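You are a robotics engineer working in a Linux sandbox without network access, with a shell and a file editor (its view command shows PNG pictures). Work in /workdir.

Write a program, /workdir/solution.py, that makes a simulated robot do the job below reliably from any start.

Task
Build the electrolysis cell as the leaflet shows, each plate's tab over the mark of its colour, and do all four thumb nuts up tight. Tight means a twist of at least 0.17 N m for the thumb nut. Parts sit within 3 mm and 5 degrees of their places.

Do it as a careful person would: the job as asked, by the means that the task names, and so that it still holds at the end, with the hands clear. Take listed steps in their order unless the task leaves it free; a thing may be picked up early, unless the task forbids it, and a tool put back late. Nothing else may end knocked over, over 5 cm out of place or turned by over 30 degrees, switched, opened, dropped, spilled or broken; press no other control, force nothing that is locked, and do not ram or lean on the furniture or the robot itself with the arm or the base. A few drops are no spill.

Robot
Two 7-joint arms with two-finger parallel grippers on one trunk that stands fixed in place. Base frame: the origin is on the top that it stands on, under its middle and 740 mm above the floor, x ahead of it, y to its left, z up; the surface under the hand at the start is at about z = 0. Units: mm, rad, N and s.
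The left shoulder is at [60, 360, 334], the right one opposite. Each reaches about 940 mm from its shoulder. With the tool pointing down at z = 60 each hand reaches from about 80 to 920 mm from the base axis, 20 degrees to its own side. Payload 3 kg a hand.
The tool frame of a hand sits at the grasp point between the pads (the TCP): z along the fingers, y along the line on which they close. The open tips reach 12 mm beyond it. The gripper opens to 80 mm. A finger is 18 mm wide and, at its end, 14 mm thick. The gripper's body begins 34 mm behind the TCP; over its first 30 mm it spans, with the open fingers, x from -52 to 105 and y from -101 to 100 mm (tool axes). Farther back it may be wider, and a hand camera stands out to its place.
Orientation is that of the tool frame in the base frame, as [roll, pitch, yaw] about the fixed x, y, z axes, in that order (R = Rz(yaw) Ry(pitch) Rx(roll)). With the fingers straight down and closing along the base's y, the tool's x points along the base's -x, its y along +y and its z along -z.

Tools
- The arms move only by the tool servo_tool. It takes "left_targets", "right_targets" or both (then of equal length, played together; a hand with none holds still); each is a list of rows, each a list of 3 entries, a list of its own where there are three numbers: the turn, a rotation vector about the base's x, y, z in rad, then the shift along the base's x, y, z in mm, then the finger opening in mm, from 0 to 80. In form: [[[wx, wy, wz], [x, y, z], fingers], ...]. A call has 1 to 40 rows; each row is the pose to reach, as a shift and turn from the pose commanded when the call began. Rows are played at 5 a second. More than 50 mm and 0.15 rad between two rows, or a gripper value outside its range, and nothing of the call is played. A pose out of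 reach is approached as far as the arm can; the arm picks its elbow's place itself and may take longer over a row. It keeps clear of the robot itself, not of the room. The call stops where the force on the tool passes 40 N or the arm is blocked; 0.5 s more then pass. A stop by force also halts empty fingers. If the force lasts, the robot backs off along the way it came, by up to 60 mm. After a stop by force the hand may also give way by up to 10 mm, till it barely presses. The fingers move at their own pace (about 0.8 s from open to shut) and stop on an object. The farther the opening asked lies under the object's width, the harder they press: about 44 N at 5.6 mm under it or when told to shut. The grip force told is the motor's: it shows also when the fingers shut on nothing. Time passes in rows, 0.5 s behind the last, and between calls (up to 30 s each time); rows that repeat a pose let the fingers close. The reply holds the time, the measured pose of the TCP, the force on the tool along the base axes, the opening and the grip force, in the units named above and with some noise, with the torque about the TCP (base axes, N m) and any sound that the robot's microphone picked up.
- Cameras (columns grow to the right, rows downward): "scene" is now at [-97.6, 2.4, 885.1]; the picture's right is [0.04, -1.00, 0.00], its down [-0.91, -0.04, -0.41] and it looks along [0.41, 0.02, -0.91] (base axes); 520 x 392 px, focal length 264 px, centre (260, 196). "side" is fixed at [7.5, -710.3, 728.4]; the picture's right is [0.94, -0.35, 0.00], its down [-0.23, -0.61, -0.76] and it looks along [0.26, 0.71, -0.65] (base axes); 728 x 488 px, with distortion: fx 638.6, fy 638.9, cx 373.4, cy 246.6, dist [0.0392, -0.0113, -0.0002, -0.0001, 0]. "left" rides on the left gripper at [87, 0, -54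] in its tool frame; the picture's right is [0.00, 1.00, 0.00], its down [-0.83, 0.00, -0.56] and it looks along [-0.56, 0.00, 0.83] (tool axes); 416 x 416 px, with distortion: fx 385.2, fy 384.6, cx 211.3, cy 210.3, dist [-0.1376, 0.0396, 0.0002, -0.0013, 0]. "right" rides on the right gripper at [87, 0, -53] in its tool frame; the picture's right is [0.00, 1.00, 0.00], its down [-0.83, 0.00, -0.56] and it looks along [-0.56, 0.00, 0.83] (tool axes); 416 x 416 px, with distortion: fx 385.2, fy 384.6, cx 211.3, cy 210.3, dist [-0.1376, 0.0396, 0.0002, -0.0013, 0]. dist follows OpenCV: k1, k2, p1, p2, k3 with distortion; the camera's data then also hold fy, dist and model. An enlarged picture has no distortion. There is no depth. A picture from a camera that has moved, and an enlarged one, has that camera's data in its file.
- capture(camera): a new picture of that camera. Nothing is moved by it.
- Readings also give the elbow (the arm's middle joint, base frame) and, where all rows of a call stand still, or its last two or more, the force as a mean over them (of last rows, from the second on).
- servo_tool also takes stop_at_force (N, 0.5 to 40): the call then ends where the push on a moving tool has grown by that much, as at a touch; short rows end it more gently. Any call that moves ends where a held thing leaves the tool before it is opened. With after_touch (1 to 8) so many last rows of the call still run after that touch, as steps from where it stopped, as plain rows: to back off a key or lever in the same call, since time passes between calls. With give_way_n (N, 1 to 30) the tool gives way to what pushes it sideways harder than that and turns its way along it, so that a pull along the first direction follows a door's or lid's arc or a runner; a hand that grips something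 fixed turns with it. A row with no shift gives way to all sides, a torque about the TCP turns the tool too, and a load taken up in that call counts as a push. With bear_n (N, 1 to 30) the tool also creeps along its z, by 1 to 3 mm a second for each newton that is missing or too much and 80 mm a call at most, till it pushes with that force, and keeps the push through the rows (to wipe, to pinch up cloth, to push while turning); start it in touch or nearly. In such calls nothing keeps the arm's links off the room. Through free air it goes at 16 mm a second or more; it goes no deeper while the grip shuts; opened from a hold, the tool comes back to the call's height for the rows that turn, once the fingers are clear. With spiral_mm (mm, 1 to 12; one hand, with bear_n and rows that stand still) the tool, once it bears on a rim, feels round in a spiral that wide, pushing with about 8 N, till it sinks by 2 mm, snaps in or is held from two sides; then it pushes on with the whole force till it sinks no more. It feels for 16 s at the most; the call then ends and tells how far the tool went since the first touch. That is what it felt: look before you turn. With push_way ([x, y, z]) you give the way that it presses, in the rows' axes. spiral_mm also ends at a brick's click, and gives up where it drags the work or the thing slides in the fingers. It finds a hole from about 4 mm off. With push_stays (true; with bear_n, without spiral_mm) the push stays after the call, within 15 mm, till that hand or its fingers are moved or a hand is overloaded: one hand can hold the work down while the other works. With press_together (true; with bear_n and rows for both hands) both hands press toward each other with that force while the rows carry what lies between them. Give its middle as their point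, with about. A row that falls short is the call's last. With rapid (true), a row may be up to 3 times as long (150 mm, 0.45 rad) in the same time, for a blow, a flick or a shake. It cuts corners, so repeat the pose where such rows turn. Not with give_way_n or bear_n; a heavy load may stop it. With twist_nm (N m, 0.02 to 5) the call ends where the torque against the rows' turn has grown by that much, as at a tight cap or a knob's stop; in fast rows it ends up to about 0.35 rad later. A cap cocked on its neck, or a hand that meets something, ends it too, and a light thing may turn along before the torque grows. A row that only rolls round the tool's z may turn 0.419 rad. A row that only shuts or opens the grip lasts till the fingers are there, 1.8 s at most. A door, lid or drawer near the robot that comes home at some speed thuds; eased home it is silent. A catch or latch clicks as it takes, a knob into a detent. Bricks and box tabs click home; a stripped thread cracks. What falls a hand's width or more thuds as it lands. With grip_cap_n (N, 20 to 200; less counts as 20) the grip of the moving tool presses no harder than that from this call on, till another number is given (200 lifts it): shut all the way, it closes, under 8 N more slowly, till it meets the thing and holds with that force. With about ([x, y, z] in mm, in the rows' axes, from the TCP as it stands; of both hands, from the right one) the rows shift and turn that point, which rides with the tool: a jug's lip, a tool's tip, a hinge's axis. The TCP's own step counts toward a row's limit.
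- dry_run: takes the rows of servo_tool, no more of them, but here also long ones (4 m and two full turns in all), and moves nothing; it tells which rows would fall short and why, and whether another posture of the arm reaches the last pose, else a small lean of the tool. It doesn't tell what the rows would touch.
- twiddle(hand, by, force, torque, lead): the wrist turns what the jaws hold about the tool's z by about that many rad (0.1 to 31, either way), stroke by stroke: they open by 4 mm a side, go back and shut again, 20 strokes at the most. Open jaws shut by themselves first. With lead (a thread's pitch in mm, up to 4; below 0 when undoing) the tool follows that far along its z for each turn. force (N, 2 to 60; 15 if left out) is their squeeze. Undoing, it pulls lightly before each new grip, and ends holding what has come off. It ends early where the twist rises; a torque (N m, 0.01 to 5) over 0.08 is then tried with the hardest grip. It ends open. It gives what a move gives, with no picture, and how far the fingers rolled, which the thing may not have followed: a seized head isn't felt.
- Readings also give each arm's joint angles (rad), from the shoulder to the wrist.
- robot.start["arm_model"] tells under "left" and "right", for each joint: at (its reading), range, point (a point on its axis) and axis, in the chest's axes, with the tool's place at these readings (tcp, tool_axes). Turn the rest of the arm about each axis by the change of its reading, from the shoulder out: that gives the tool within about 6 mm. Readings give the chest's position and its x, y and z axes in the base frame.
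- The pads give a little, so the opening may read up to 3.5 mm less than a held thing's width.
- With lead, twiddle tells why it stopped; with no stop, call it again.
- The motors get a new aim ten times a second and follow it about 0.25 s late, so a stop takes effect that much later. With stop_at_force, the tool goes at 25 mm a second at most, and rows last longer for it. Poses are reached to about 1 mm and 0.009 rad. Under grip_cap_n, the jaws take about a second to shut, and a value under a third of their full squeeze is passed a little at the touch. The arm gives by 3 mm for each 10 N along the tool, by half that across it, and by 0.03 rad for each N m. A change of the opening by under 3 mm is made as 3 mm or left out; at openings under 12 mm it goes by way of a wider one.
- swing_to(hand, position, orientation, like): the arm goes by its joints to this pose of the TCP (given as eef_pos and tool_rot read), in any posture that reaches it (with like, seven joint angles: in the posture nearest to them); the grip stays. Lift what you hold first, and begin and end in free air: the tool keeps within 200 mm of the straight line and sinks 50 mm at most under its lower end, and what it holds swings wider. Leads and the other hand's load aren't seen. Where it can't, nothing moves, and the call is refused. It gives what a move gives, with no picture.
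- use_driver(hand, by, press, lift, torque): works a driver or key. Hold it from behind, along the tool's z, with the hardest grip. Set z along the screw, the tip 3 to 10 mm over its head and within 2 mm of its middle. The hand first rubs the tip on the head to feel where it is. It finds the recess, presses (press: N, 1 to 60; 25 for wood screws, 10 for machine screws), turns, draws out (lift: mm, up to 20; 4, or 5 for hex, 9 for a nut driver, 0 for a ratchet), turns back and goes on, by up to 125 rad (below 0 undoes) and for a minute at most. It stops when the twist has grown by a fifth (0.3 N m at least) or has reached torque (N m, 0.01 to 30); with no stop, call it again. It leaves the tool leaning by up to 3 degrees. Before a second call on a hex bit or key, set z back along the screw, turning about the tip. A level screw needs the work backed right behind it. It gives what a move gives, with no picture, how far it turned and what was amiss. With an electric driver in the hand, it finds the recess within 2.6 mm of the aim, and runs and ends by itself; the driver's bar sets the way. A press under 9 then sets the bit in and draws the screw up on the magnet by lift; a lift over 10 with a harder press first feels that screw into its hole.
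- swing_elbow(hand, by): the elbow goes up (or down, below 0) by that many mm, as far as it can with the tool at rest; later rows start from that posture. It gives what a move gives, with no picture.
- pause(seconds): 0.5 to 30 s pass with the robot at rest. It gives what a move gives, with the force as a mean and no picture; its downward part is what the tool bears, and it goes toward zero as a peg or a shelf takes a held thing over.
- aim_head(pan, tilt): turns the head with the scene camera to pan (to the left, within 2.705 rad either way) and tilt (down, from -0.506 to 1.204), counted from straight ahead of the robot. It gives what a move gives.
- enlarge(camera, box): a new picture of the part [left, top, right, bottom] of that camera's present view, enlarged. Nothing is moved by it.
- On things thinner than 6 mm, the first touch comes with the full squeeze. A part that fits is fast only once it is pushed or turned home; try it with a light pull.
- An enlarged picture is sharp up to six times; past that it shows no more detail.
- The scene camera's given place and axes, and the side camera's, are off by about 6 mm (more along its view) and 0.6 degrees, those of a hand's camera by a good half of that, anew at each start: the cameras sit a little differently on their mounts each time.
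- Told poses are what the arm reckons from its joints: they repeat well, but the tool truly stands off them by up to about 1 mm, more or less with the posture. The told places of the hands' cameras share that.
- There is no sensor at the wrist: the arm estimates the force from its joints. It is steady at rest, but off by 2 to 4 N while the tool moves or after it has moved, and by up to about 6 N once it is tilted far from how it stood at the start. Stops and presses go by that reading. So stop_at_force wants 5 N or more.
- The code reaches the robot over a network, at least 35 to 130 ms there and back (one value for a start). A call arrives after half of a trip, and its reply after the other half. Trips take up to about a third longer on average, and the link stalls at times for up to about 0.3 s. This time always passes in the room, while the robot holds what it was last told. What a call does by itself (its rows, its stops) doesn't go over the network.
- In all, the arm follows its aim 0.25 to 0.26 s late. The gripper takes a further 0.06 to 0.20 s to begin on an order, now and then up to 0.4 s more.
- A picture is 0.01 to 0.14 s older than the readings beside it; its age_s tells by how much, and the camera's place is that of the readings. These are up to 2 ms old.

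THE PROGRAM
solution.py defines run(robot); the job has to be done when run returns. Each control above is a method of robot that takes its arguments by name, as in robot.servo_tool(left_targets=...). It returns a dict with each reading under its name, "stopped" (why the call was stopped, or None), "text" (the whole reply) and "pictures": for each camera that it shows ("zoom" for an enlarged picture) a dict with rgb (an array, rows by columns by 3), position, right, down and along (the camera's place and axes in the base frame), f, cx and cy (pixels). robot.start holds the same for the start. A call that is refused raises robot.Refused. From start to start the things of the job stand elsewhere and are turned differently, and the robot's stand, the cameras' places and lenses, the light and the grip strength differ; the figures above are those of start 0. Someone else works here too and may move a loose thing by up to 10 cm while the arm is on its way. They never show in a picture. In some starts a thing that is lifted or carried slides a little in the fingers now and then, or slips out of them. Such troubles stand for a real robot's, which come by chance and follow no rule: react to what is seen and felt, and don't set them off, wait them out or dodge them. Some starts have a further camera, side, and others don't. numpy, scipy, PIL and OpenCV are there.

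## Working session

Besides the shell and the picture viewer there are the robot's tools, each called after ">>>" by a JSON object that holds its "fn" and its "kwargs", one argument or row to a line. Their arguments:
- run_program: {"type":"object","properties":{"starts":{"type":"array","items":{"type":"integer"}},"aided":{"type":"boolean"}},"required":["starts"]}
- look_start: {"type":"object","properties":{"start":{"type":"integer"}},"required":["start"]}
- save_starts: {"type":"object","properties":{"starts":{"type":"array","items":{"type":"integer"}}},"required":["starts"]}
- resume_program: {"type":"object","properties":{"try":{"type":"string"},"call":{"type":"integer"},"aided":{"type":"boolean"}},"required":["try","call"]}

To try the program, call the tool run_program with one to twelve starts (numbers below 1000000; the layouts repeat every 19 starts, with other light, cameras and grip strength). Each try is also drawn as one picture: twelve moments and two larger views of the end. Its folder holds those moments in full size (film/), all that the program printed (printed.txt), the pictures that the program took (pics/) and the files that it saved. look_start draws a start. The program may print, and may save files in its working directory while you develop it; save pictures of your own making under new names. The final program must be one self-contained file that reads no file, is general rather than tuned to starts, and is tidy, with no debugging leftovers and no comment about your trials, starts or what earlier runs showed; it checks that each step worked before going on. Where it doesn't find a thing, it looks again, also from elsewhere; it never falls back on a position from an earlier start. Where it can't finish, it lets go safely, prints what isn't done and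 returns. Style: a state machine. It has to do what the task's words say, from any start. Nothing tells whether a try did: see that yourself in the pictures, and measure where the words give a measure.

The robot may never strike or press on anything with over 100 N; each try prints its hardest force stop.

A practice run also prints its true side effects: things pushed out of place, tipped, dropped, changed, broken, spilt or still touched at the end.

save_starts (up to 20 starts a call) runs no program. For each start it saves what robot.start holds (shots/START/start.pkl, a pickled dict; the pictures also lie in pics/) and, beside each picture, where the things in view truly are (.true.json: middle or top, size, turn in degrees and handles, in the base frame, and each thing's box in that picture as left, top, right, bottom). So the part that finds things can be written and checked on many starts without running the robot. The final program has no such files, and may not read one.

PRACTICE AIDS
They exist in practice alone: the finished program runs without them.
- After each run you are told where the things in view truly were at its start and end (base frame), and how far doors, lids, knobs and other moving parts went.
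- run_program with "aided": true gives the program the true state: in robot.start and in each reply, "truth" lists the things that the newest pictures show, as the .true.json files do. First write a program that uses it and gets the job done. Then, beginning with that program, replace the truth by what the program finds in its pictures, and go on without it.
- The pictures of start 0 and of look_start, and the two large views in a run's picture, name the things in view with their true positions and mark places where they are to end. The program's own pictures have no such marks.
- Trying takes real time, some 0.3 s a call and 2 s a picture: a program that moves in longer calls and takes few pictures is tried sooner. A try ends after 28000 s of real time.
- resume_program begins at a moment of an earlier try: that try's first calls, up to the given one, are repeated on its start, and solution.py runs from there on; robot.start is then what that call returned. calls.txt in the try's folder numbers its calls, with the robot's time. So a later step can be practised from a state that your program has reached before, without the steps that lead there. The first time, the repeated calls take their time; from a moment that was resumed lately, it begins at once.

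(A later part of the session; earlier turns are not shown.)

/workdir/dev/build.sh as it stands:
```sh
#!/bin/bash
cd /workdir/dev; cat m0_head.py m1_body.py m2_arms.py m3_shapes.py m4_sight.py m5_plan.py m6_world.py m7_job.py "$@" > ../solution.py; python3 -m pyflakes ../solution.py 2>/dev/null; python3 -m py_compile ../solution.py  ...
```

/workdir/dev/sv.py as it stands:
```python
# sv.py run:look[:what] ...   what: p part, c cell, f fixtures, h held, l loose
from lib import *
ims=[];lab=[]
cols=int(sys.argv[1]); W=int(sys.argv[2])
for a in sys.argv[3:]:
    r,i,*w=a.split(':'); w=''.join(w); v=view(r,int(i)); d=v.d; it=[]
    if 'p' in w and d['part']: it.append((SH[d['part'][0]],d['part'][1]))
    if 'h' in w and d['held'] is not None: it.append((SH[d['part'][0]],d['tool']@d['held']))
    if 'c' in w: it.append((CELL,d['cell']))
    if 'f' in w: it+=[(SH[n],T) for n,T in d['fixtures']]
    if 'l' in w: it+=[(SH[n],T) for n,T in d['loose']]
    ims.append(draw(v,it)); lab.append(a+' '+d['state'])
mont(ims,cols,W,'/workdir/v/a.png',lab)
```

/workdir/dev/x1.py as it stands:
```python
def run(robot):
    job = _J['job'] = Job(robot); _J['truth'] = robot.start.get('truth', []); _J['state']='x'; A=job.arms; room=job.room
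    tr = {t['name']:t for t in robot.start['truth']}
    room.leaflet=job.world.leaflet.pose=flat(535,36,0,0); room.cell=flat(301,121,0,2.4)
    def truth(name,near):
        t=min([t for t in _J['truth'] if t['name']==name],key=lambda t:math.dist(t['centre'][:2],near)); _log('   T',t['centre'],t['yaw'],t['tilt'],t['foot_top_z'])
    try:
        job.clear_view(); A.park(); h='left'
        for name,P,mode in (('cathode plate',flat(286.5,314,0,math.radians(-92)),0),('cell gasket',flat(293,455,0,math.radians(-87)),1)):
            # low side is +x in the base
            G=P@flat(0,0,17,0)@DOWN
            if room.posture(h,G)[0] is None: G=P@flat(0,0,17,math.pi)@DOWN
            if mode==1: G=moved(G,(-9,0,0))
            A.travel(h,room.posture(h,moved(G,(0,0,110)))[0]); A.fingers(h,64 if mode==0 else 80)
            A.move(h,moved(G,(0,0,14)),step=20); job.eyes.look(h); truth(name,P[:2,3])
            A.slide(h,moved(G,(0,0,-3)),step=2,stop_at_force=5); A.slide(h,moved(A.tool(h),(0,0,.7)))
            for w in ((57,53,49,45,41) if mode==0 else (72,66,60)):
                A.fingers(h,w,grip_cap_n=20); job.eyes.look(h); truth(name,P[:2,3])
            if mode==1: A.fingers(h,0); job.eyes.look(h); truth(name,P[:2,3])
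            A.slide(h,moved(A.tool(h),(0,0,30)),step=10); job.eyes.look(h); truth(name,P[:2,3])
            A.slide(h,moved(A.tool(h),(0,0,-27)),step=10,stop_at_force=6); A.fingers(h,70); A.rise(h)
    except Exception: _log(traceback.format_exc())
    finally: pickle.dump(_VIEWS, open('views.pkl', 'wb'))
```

View /workdir/v/a.png

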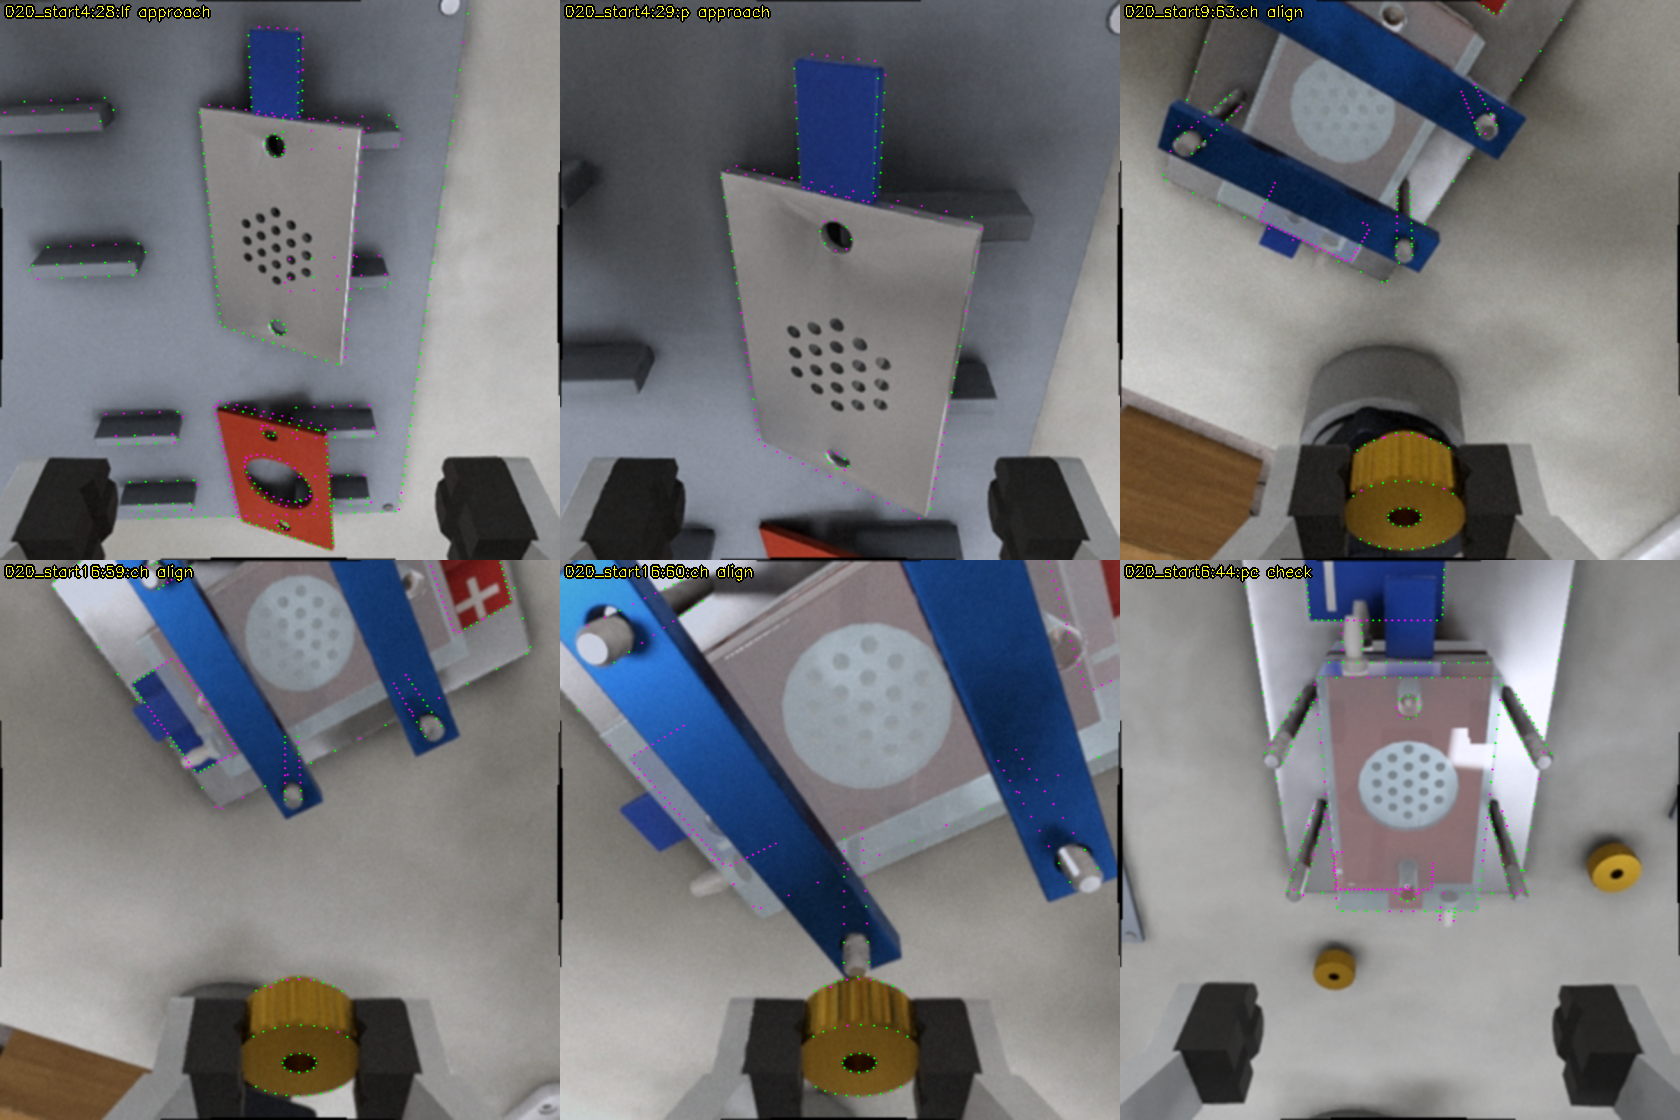

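```bash
cd /workdir; sed -i "s/A.park(); h='left'/A.park(); h='right'/" dev/x1.py; dev/build.sh dbg.py x1.py
```

```text
2034 ../solution.py
```

>>> {"fn": "run_program", "kwargs": {
  "starts": [4],
  "aided": true
}}

```text
start 4: the program ran to its end; ended at 39 s after 34 calls; force stops 0; side effects: none; picture: runs/022_start4/film.png
truly, at the start (base frame, mm): cell base middle [301.0, 121.0, 40.0], turned 138.0 degrees; cell gasket middle [293.0, 455.0, 16.0], turned -87.0 degrees; anode plate middle [370.0, 308.0, 20.0], turned -94.0 degrees; membrane frame middle [441.0, 456.0, 6.0], turned -90.0 degrees; cathode plate middle [286.0, 302.0, 19.0], turned -92.0 degrees; cell gasket middle [451.0, 294.0, 20.0], turned -90.0 degrees; top cell block middle [469.0, 141.0, 9.0], turned -78.0 degrees; clamp bar middle [434.0, -140.0, 15.0], turned -91.0 degrees; clamp bar middle [412.0, -185.0, 18.0], turned -88.0 degrees; thumb nut middle [182.0, -226.0, 8.0], turned 40.0 degrees; thumb nut middle [122.0, -71.0, 8.0], turned 172.0 degrees; thumb nut middle [236.0, -3.0, 8.0], turned 1.0 degrees; thumb nut middle [422.0, -75.0, 12.0], turned 29.0 degrees; leaflet middle [632.0, 36.0, 133.0], turned -90.0 degrees
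truly, at the end (base frame, mm): cell base middle [301.0, 121.0, 40.0], turned 138.0 degrees; cell gasket middle [293.0, 455.0, 16.0], turned -87.0 degrees; anode plate middle [370.0, 308.0, 20.0], turned -94.0 degrees; membrane frame middle [441.0, 456.0, 6.0], turned -90.0 degrees; cathode plate middle [297.0, 303.0, 15.0], turned -90.0 degrees; cell gasket middle [451.0, 294.0, 20.0], turned -90.0 degrees; top cell block middle [469.0, 141.0, 9.0], turned -78.0 degrees; clamp bar middle [434.0, -140.0, 15.0], turned -91.0 degrees; clamp bar middle [412.0, -185.0, 18.0], turned -88.0 degrees; thumb nut middle [182.0, -226.0, 8.0], turned 40.0 degrees; thumb nut middle [122.0, -71.0, 8.0], turned 172.0 degrees; thumb nut middle [236.0, -3.0, 8.0], turned 1.0 degrees; thumb nut middle [422.0, -75.0, 12.0], turned 29.0 degrees; leaflet middle [632.0, 36.0, 133.0], turned -90.0 degrees
```

```bash
cd /workdir; cut -c1-170 runs/022_start4/log.txt | tail -n +6 | grep -v look; python3 dev/sv.py 4 400 $(for i in 1 2 3 5 8 9 10 12; do echo 022_start4:$i; done)
```

```text
  #5 9.8 swing r  [263.7 248.1 256.9] y-92 t0 w 79.9 F [0.3, -0.2, 0.2] Mz 0.07  
  #6 11.3 swing r  [286.5 314.5 127.3] y-92 t0 w 79.9 F [0.3, 1.0, 0.8] Mz 0.08  
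  #7 12.3 servo r  [286.5 314.3 127. ] y-92 t0 w 63.9 F [0.2, 1.1, 0.7] Mz 0.08  
  #8 13.9 servo r  [286.3 313.5  31. ] y-92 t0 w 63.9 F [1.3, 1.0, 0.8] Mz 0.12  
   T [286.0, 302.0, 19.0] -92.0 27 [4.0, 34.0]
  #11 17.9 servo r {'stop_at_force': 5} [286.6 313.6  16.4] y-92 t0 w 63.9 F [1.4, 1.0, 0.9] Mz 0.02 stopped in row 9 (right hand): the force on the tool changed by as mu
  #12 18.8 servo r  [286.3 313.8  17.4] y-92 t0 w 63.9 F [0.4, 0.7, 0.8] Mz -0.03  
  #13 19.8 servo r {'grip_cap_n': 20} [286.3 313.8  17.3] y-92 t0 w 57.1 F [0.4, 0.6, 0.9] Mz -0.01  
   T [286.0, 302.0, 19.0] -92.0 27 [4.0, 34.0]
  #16 22.1 servo r {'grip_cap_n': 20} [286.4 313.8  17.3] y-92 t0 w 53.0 F [0.5, 0.7, 0.8] Mz -0.01  
   T [286.0, 302.0, 19.0] -92.0 27 [4.0, 34.0]
  #19 24.7 servo r {'grip_cap_n': 20} [286.5 313.8  17.3] y-92 t0 w 49.0 F [0.9, 0.6, 1.1] Mz -0.04  
   T [286.0, 302.0, 19.0] -92.0 28 [4.0, 35.0]
  #22 27.1 servo r {'grip_cap_n': 20} [286.6 313.7  17.2] y-92 t0 w 45.2 F [1.0, 0.8, 0.9] Mz -0.04  
   T [284.0, 302.0, 20.0] -91.0 30 [4.0, 37.0]
  #25 29.3 servo r {'grip_cap_n': 20} [286.7 313.7  17.2] y-92 t0 w 41.1 F [1.2, 0.8, 1.4] Mz -0.03  
   T [283.0, 302.0, 21.0] -90.0 34 [4.0, 38.0]
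  #28 31.8 servo r  [286.9 313.3  46.9] y-92 t0 w 41.1 F [0.8, 0.6, -2.1] Mz 0.08  
   T [297.0, 303.0, 15.0] -90.0 20 [4.0, 26.0]
  #31 35.0 servo r {'stop_at_force': 6} [286.6 314.1  25.2] y-92 t0 w 41.1 F [0.5, 1.2, 1.4] Mz 0.04 stopped in row 3 (right hand): the force on the tool changed by as mu
  #32 36.0 servo r  [286.7 314.   25.1] y-92 t0 w 70.0 F [0.3, 1.0, 0.7] Mz 0.04  
  #33 37.2 servo r  [286.6 312.9  59.7] y-92 t0 w 70.0 F [1.2, 0.0, 0.4] Mz -0.06  
  #34 38.5 servo r  [287.  311.5 129.7] y-92 t0 w 70.0 F [1.0, 0.7, -1.5] Mz 0.22  
Traceback (most recent call last):
  File "solution.py", line 2025, in run
    A.travel(h,room.posture(h,moved(G,(0,0,110)))[0]); A.fingers(h,64 if mode==0 else 80)
    ~~~~~~~~^^^^^^^^^^^^^^^^^^^^^^^^^^^^^^^^^^^^^^^^^
  File "solution.py", line 441, in travel
    goal, barred = tool_poses(hand, q)[0], []
                   ~~~~~~~~~~^^^^^^^^^
  File "solution.py", line 145, in tool_poses
    return MIRROR[hand] @ link_frames(q)[:, 7] @ MIRROR[hand]
                          ~~~~~~~~~~~^^^
  File "solution.py", line 136, in link_frames
    q = np.atleast_2d(q) * JOINT_SIGN + JOINT_ZERO
        ~~~~~~~~~~~~~~~~~^~~~~~~~~~~~
TypeError: unsupported operand type(s) for *: 'NoneType' and 'float'
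Traceback (most recent call last):
  File "/workdir/dev/sv.py", line 6, in <module>
    r,i,*w=a.split(':'); w=''.join(w); v=view(r,int(i)); d=v.d; it=[]
                                         ~~~~^^^^^^^^^^
  File "/workdir/dev/lib.py", line 31, in view
    d=views(run)[i]; v=View.__new__(View); v.camera=Camera(); v.camera.mount=d['mount']
      ~~~~~~~~~~^^^
IndexError: list index out of range
```

```bash
cd /workdir/dev; wc -l *.py; cat build.sh; cat m0_head.py m1_body.py
```

```text
    13 an3.py
    41 an4.py
    35 an5.py
    44 an6.py
    14 an7.py
    71 dbg.py
    34 e1.py
    17 e10.py
    23 e11.py
    33 e2.py
    46 e3.py
    32 e4.py
    43 e5.py
    47 e6.py
    45 e7.py
    20 e8.py
    89 e9.py
    39 kin0.py
    35 lib.py
     3 load.py
    86 m0_head.py
   268 m1_body.py
   127 m2_arms.py
   277 m3_shapes.py
   289 m4_sight.py
   307 m5_plan.py
   204 m6_world.py
   382 m7_job.py
    14 mont.py
    13 sv.py
    18 t1.py
    24 t10.py
    13 t11.py
     8 t12.py
    16 t13.py
    19 t2.py
    29 t3.py
    15 t4.py
    34 t5.py
    27 t6.py
    31 t7.py
    23 t8.py
    51 t9.py
    58 v0.py
    23 x1.py
    35 xlib.py
  3115 total
#!/bin/bash
cd /workdir/dev; cat m0_head.py m1_body.py m2_arms.py m3_shapes.py m4_sight.py m5_plan.py m6_world.py m7_job.py "$@" > ../solution.py; python3 -m pyflakes ../solution.py 2>/dev/null; python3 -m py_compile ../solution.py && wc -l ../solution.py
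"""Builds the electrolysis cell: five sheets, the top block, two clamp bars and four thumb nuts.

The head camera finds things roughly. The hand cameras, calibrated on the cell's coloured marks,
fit edge models of the parts before each grip, in the grip, and after each part is put on.
Lengths are in mm, angles in rad; a pose is a 4 x 4 matrix in the base frame.
"""
import copy
import itertools
import math
from dataclasses import dataclass, field, replace
from enum import Enum, auto

import cv2
import numpy as np
from scipy.spatial.transform import Rotation

HANDS = ("left", "right")
OTHER = {"left": "right", "right": "left"}


class Trouble(Exception):
    """A step did not work out; the state machine decides what to try next."""


class Refusal(Trouble):
    """The robot refused a call and did not move."""


# ---------------------------------------------------------------- poses

def pose(shift=(0, 0, 0), turn=(0, 0, 0)):
    """The pose with this position and rotation vector."""
    T = np.eye(4)
    T[:3, :3] = Rotation.from_rotvec(np.array(turn, float)).as_matrix()
    T[:3, 3] = shift
    return T


def flat(x, y, z, yaw):
    return pose((x, y, z), (0, 0, yaw))


def moved(T, shift):
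    """T shifted along the base axes."""
    return pose(shift) @ T


def inverse(T):
    return np.linalg.inv(T)


def carry(T, points):
    return np.asarray(points, float) @ T[:3, :3].T + T[:3, 3]


def turn_of(R):
    return Rotation.from_matrix(R[:3, :3]).as_rotvec()


def euler_of(T):
    """Roll, pitch and yaw."""
    return [math.atan2(T[2, 1], T[2, 2]), math.atan2(-T[2, 0], math.hypot(T[0, 0], T[1, 0])), yaw_of(T)]


def yaw_of(T):
    return math.atan2(T[1, 0], T[0, 0])


def tilt_of(T):
    return math.acos(min(1.0, abs(T[2, 2])))


def apart(A, B):
    """The distance and the angle between two poses."""
    return np.linalg.norm(A[:3, 3] - B[:3, 3]), np.linalg.norm(turn_of(A @ inverse(B)))


def between(A, B, share):
    T = pose(turn=share * turn_of(B @ inverse(A))) @ A
    T[:3, 3] = A[:3, 3] + share * (B[:3, 3] - A[:3, 3])
    return T


DOWN = pose(turn=(math.pi, 0, 0))
HALF_TURN = pose(turn=(0, 0, math.pi))


# ---------------------------------------------------------------- the arms
# The right arm is modelled; the left one is its mirror image.

LINKS = ((0, 333, 0), (0, 0, -1), (0, 316, 1), (82.5, 0, 1), (-82.5, 384, -1), (0, 0, 1), (88, 0, 1))
FOOT = np.array([60.0, -360.0, 1.0])
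TOOL_LENGTH = 207.0
JOINT_SIGN = np.array([1, 1, 1, -1, 1, -1, 1.0])
JOINT_ZERO = np.array([0, 0, 0, 0, 0, math.pi, math.pi])
JOINT_LOW = np.array([-2.86, -1.725, -2.86, 0.11, -2.86, -0.57, -3.645])
JOINT_HIGH = np.array([2.86, 1.725, 2.86, 3.035, 2.86, 3.12, 2.075])
MIRROR = {"right": np.eye(4), "left": np.diag([1.0, -1, 1, 1])}
PARKED = np.array([0.3, -0.45, 0, 1.4, 0, 1.6, -0.8])

# Spheres that cover an arm: link, centre in the link's frame, radius.
SPHERES = np.array(
    [(0, 0, 0, 40, 78), (0, 0, 0, 90, 72), (0, -85, 0, 50, 70),
     (1, 0, 0, -190, 60), (1, 0, 0, -130, 60), (1, 0, -35, -70, 60), (1, 0, -30, 0, 60), (1, 0, -70, 0, 60),
     (2, 0, 0, 30, 60), (2, 0, 0, 70, 60), (2, 0, -70, 35, 60), (2, 0, -120, 0, 60), (2, 0, -170, 0, 60),
     (3, 0, 0, -100, 58), (3, 40, 30, -40, 56), (3, 82, 60, 0, 55), (3, 82, 20, 0, 55),
     (4, 0, 0, 20, 55), (4, 0, 0, 60, 55), (4, -45, 45, 30, 56), (4, -82, 100, 0, 58),
     (5, 0, 0, -230, 58), (5, 0, 35, -180, 50), (5, 0, 75, -130, 32), (5, 0, 82, -80, 34),
     (5, 0, 50, 0, 52), (5, 0, 70, 0, 50), (6, 0, 0, 0, 52), (6, 88, 32, 0, 48), (6, 88, -10, 0, 48),
     (7, 0, 0, -140, 47), (7, 0, -65, -122, 28), (7, 87, 0, -54, 22), (7, 55, 0, -75, 22), (7, -20, 0, -70, 32)]
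    + [(7, 0, y, z, 33) for y in (-68, -34, 0, 34, 68) for z in (-66, -80)], float)
SPHERE_LINK = SPHERES[:, 0].astype(int)
RADII = SPHERES[:, 4]
UPPER, LOWER = SPHERE_LINK <= 2, SPHERE_LINK >= 5
MOVING = SPHERE_LINK >= 3
# The post that carries the head leans back from the origin.
POST = np.array([(-8, 0, 20, 48), (-5, 0, 60, 30)] + [(-25 - 0.17 * z, 0, z, 30) for z in range(100, 900, 40)], float)
BODY_MARGIN = 31.0
FINGERTIPS = np.array([(x, y, 12.0) for x in (-48, 48) for y in (-56, 56)])


def link_step(i, angle):
    a, d, sin_twist = LINKS[i]
    cos_twist = 1 - abs(sin_twist)
    c, s = np.cos(angle), np.sin(angle)
    zero = np.zeros_like(c)
    rows = [[c, -s, zero, zero + a],
            [s * cos_twist, c * cos_twist, zero - sin_twist, zero - d * sin_twist],
            [s * sin_twist, c * sin_twist, zero + cos_twist, zero + d * cos_twist],
            [zero, zero, zero, zero + 1]]
    return np.moveaxis(np.array(rows), -1, 0)


def link_frames(q):
    """The right arm's eight frames, the last one at the TCP, for each row of joint angles."""
    q = np.atleast_2d(q) * JOINT_SIGN + JOINT_ZERO
    frames = [np.tile(pose(FOOT), (len(q), 1, 1))]
    for i in range(7):
        frames.append(frames[-1] @ link_step(i, q[:, i]))
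    frames[7][:, :3, 3] += TOOL_LENGTH * frames[7][:, :3, 2]
    return np.stack(frames, 1)


def tool_poses(hand, q):
    return MIRROR[hand] @ link_frames(q)[:, 7] @ MIRROR[hand]


def sphere_centres(hand, q):
    frames = link_frames(q)[:, SPHERE_LINK]
    centres = np.einsum("nkij,kj->nki", frames[..., :3, :3], SPHERES[:, 1:4]) + frames[..., :3, 3]
    return centres @ MIRROR[hand][:3, :3]


def postures(hand, T):
    """Joint angles that give the tool pose T, in closed form for a sweep of the last joint."""
    T = MIRROR[hand] @ T @ MIRROR[hand]
    q7 = np.linspace(JOINT_LOW[6], JOINT_HIGH[6], 150) + JOINT_ZERO[6]
    R6 = T[:3, :3] @ link_step(6, q7)[:, :3, :3].transpose(0, 2, 1)
    to_shoulder = FOOT + (0, 0, 333) - (T[:3, 3] - TOOL_LENGTH * T[:3, 2] - 88 * R6[:, :, 0])
    upper, fore = math.hypot(82.5, 316), math.hypot(82.5, 384)
    cos_elbow = (upper ** 2 + fore ** 2 - (to_shoulder ** 2).sum(1)) / (2 * upper * fore)
    q4 = np.arccos(np.clip(cos_elbow, -1, 1)) - math.pi - math.atan2(82.5, 316) - math.atan2(82.5, 384)
    vx = 82.5 - 82.5 * np.cos(q4) - 316 * np.sin(q4)
    vy = 82.5 * np.sin(q4) - 316 * np.cos(q4) - 384
    v6 = np.einsum("nij,ni->nj", R6, to_shoulder)
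    good = np.flatnonzero((abs(cos_elbow) < 0.995) & (abs(v6[:, 2]) < abs(vx)))
    q5 = np.arcsin(v6[good, 2] / vx[good])
    q5 = np.concatenate([q5, math.pi - q5])
    q4, q7, R6, vx, vy, v6 = (a[np.tile(good, 2)] for a in (q4, q7, R6, vx, vy, v6))
    q6 = np.arctan2(vy, vx * np.cos(q5)) - np.arctan2(v6[:, 1], v6[:, 0])
    R3 = R6 @ (link_step(3, q4) @ link_step(4, q5) @ link_step(5, q6))[:, :3, :3].transpose(0, 2, 1)
    q = np.concatenate([
        np.stack([np.arctan2(s * R3[:, 1, 2], s * R3[:, 0, 2]), s * np.arccos(np.clip(R3[:, 2, 2], -1, 1)),
                  np.arctan2(s * R3[:, 2, 1], -s * R3[:, 2, 0]), q4, q5, q6, q7], 1) for s in (1, -1)])
    middle = (JOINT_LOW + JOINT_HIGH) / 2
    q = ((q - JOINT_ZERO) * JOINT_SIGN - middle + math.pi) % math.tau - math.pi + middle
    return q[((q > JOINT_LOW) & (q < JOINT_HIGH)).all(1) & (abs(q[:, 2]) < 2.0)]


def follow(hand, q, goal):
    """The postures along a straight move from q to the pose goal, or None if it falls short."""
    start = link_frames(q)[0, 7]
    goal = MIRROR[hand] @ goal @ MIRROR[hand]
    distance, angle = apart(start, goal)
    steps = max(1, math.ceil(distance / 25), math.ceil(angle / 0.15))
    path, q = [], np.array(q, float)
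    for step in range(1, steps + 1):
        aim = between(start, goal, step / steps)
        for _ in range(12):
            frames = link_frames(q)[0]
            tool = frames[7]
            error = np.r_[aim[:3, 3] - tool[:3, 3], 300 * turn_of(aim[:3, :3] @ tool[:3, :3].T)]
            if np.linalg.norm(error) < 0.5:
                break
            axes = frames[1:, :3, 2] * JOINT_SIGN[:, None]
            J = np.c_[np.cross(axes, tool[:3, 3] - frames[1:, :3, 3]), 300 * axes].T
            for _ in range(2):
                change = J.T @ np.linalg.solve(J @ J.T + 25 * np.eye(6), error)
                J = J * ~(((q >= JOINT_HIGH) & (change > 0)) | ((q <= JOINT_LOW) & (change < 0)))
            q = np.clip(q + change, JOINT_LOW, JOINT_HIGH)
        else:
            return None
        path.append(q)


def gaps(centres, radii, others, other_radii):
    """The least gap between two sets of spheres, for each posture."""
    squares = ((centres ** 2).sum(-1)[..., None] + (others ** 2).sum(-1)[..., None, :]
               - 2 * centres @ np.swapaxes(others, -1, -2))
    return (np.sqrt(np.maximum(squares, 0)) - radii[:, None] - other_radii).min((1, 2))


def off_slab(points, T, half):
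    """How far points lie outside a box with the pose T and these half sizes."""
    d = abs((points - T[:3, 3]) @ T[:3, :3]) - half
    return np.linalg.norm(np.maximum(d, 0), axis=-1) + np.minimum(d.max(-1), 0)


LEAFLET_DEPTH, LEAFLET_WIDTH, LEAFLET_HEIGHT = 193.0, 420.0, 265.0
TABLE_MIDDLE = np.array([330.0, 0, 0])


class Room:
    """What the arms have to keep clear of: each other, the post, the table, the leaflet, the cell."""

    def __init__(self):
        self.leaflet = None
        self.cell = None
        self.load = np.zeros((0, 3))    # the corners of a carried part, in the tool's frame

    def off_leaflet(self, points):
        """How far points lie from the leaflet's stand and from the wall behind it."""
        half = np.array([LEAFLET_DEPTH, LEAFLET_WIDTH, LEAFLET_HEIGHT]) / 2
        slope = self.leaflet[:3, :3] @ (-half[2], 0, half[0]) / math.hypot(half[0], half[2])
        stand = off_slab(points, self.leaflet @ pose(half * (1, 0, 1)), half)
        stand = np.maximum(stand, (points - self.leaflet[:3, 3]) @ slope - 3)
        return np.minimum(stand, self.leaflet[0, 3] + LEAFLET_DEPTH + 25 - points[..., 0])

    def clearance(self, hand, q, other=PARKED, travelling=False):
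        """The room to spare for each posture; below 0 the posture is too close to something."""
        centres = sphere_centres(hand, q)
        moving, radii = centres[:, MOVING], RADII[MOVING]
        spare = [gaps(centres[:, LOWER], RADII[LOWER], centres[:, UPPER], RADII[UPPER]) - BODY_MARGIN,
                 gaps(moving, radii, sphere_centres(OTHER[hand], other)[0], RADII) - BODY_MARGIN,
                 gaps(moving, radii, POST[:, :3], POST[:, 3]) - BODY_MARGIN]
        arm = SPHERE_LINK[MOVING] < 7
        spare.append((moving[:, arm, 2] - radii[arm]).min(1) - 50)
        if travelling:
            tools = tool_poses(hand, q)
            tips = np.r_[FINGERTIPS, self.load] @ tools[:, :3, :3].transpose(0, 2, 1) + tools[:, None, :3, 3]
            moving, radii = np.concatenate([moving, tips], 1), np.r_[radii, np.zeros(tips.shape[1])]
            spare.append((moving[..., 2] - radii).min(1) - 55)
            if self.cell is not None:
                body = off_slab(moving, self.cell @ pose((0, 0, 45)), np.array([75, 55, 45])) - radii
                spare.append(body.min(1) - 12)
        if self.leaflet is not None:
            spare.append((self.off_leaflet(moving) - radii).min(1) - (25 if travelling else 6))
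        return np.min(spare, 0)

    def posture(self, hand, T, near=None, travelling=False):
        """The best clear posture for the tool pose T and its cost, or (None, inf)."""
        q = postures(hand, T)
        q = q[abs(q[:, 4]) < 1.9]
        if len(q) == 0:
            return None, math.inf
        spare = self.clearance(hand, q, travelling=travelling)
        slack = np.minimum(q - JOINT_LOW, JOINT_HIGH - q)
        cost = (np.maximum(0, 1 - slack / (0.3, 0.3, 0.3, 0.12, 0.3, 0.3, 0.45)) ** 2).sum(1) * 2
        cost += 2.5 * np.maximum(0, 1 - spare / 25) + 0.25 * q[:, 2] ** 2 + 0.4 * q[:, 4] ** 2
        if near is not None:
            cost += 0.12 * abs(q - near).sum(1)
        cost[spare < 0] = math.inf
        best = cost.argmin()
        return (q[best], cost[best]) if cost[best] < math.inf else (None, math.inf)

    def glide(self, hand, q, goal, travelling=False):
        """The posture after a straight move from q to the goal, or None if that is not clear."""
        path = follow(hand, q, goal)
        if path is None:
            return None
        spare = self.clearance(hand, np.r_[[q], path], travelling=travelling)
        return path[-1] if spare.min() > min(0, spare[0]) - 3 else None

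    def above(self, hand, q, height):
        """The posture higher up from which the tool can glide to where it is at q, or None."""
        tool = tool_poses(hand, q)[0]
        inward = (TABLE_MIDDLE - tool[:3, 3]) * (1, 1, 0)
        inward /= np.linalg.norm(inward) + 1e-6
        for up, aside in ((1, 0), (1, 0.5), (0.6, 0), (0.6, 0.6), (0.3, 0.3)):
            high = self.glide(hand, q, moved(tool, height * (aside * inward + (0, 0, up))))
            if high is not None:
                return high
        return None

    def roll_range(self, hand, q):
        """How far the tool can roll back and forth about its z by the last joint alone."""
        reaches = []
        for way in (-1, 1):
            angles = np.arange(1, 30) * 0.2
            sweep = q + np.outer(angles * way * MIRROR[hand][1, 1], np.eye(7)[6])
            clear = (self.clearance(hand, sweep) > 0) & (sweep[:, 6] > JOINT_LOW[6] + 0.4) & (sweep[:, 6] < JOINT_HIGH[6] - 0.4)
            reaches.append(0.2 * np.argmin(clear))
        return reaches

    def leg_clear(self, hand, a, b, other):
        """Whether the joints can go straight from a to b, no closer to anything than at the ends."""
        q = np.linspace(a, b, 3 + int(abs(b - a).max() / 0.06))
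        tools = tool_poses(hand, q)[:, :3, 3]
        chord = np.linspace(tools[0], tools[-1], 30)
        if np.linalg.norm(tools[:, None] - chord, axis=2).min(1).max() > 160:
            return False
        if tools[:, 2].min() < min(tools[0, 2], tools[-1, 2]) - 35:
            return False
        spare = self.clearance(hand, q, other, travelling=True)
        return spare.min() >= min(0, spare[0], spare[-1]) - 1.5

    def route(self, hand, start, goal, other, barred=()):
        """The postures to swing through from start to goal: the shortest chain of clear legs."""
        def usable_leg(a, b):
            refused = any(abs(a - first).max() < 0.1 and abs(b - last).max() < 0.1 for first, last in barred)
            return not refused and self.leg_clear(hand, a, b, other)

        if usable_leg(start, goal):
            return [goal]
        stops = [start, goal]
        for end in (start, goal):
            tool = tool_poses(hand, end)[0]
            outward = tool[:3, 3] - MIRROR[hand][:3, :3] @ FOOT
            outward *= (1, 1, 0) / np.linalg.norm(outward[:2])
            for out, up in ((0, 90), (90, 70), (-70, 130)):
                path = follow(hand, end, moved(tool, out * outward + (0, 0, up)))
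                if path is not None:
                    stops.append(path[-1])
        for q1, q7 in itertools.product((-1.2, -0.5, 0.1, 0.6, 1.0), (start[6], goal[6])):
            stops.append(np.array([q1, -0.15, 0, 2.2, 0, 1.1, q7]))
        stops = np.array(stops)
        usable = self.clearance(hand, stops, other, travelling=True) > 5
        usable[:2] = True
        stops = stops[usable]
        length = abs(stops[:, None] - stops).max(2) + 0.2 * abs(stops[:, None] - stops).sum(2) + 0.8
        frontier, seen = [(0.0, [0])], set()
        while frontier:
            frontier.sort(key=lambda entry: entry[0] + length[entry[1][-1], 1] * (entry[1][-1] != 1))
            so_far, chain = frontier.pop(0)
            last = chain[-1]
            if last in seen or (len(chain) > 1 and not usable_leg(stops[chain[-2]], stops[last])):
                continue
            if last == 1:
                return list(stops[chain[1:]])
            seen.add(last)
            frontier += [(so_far + length[last, n], chain + [n]) for n in range(len(stops)) if n not in seen]
        raise Trouble(f"the {hand} arm has no clear way")
```

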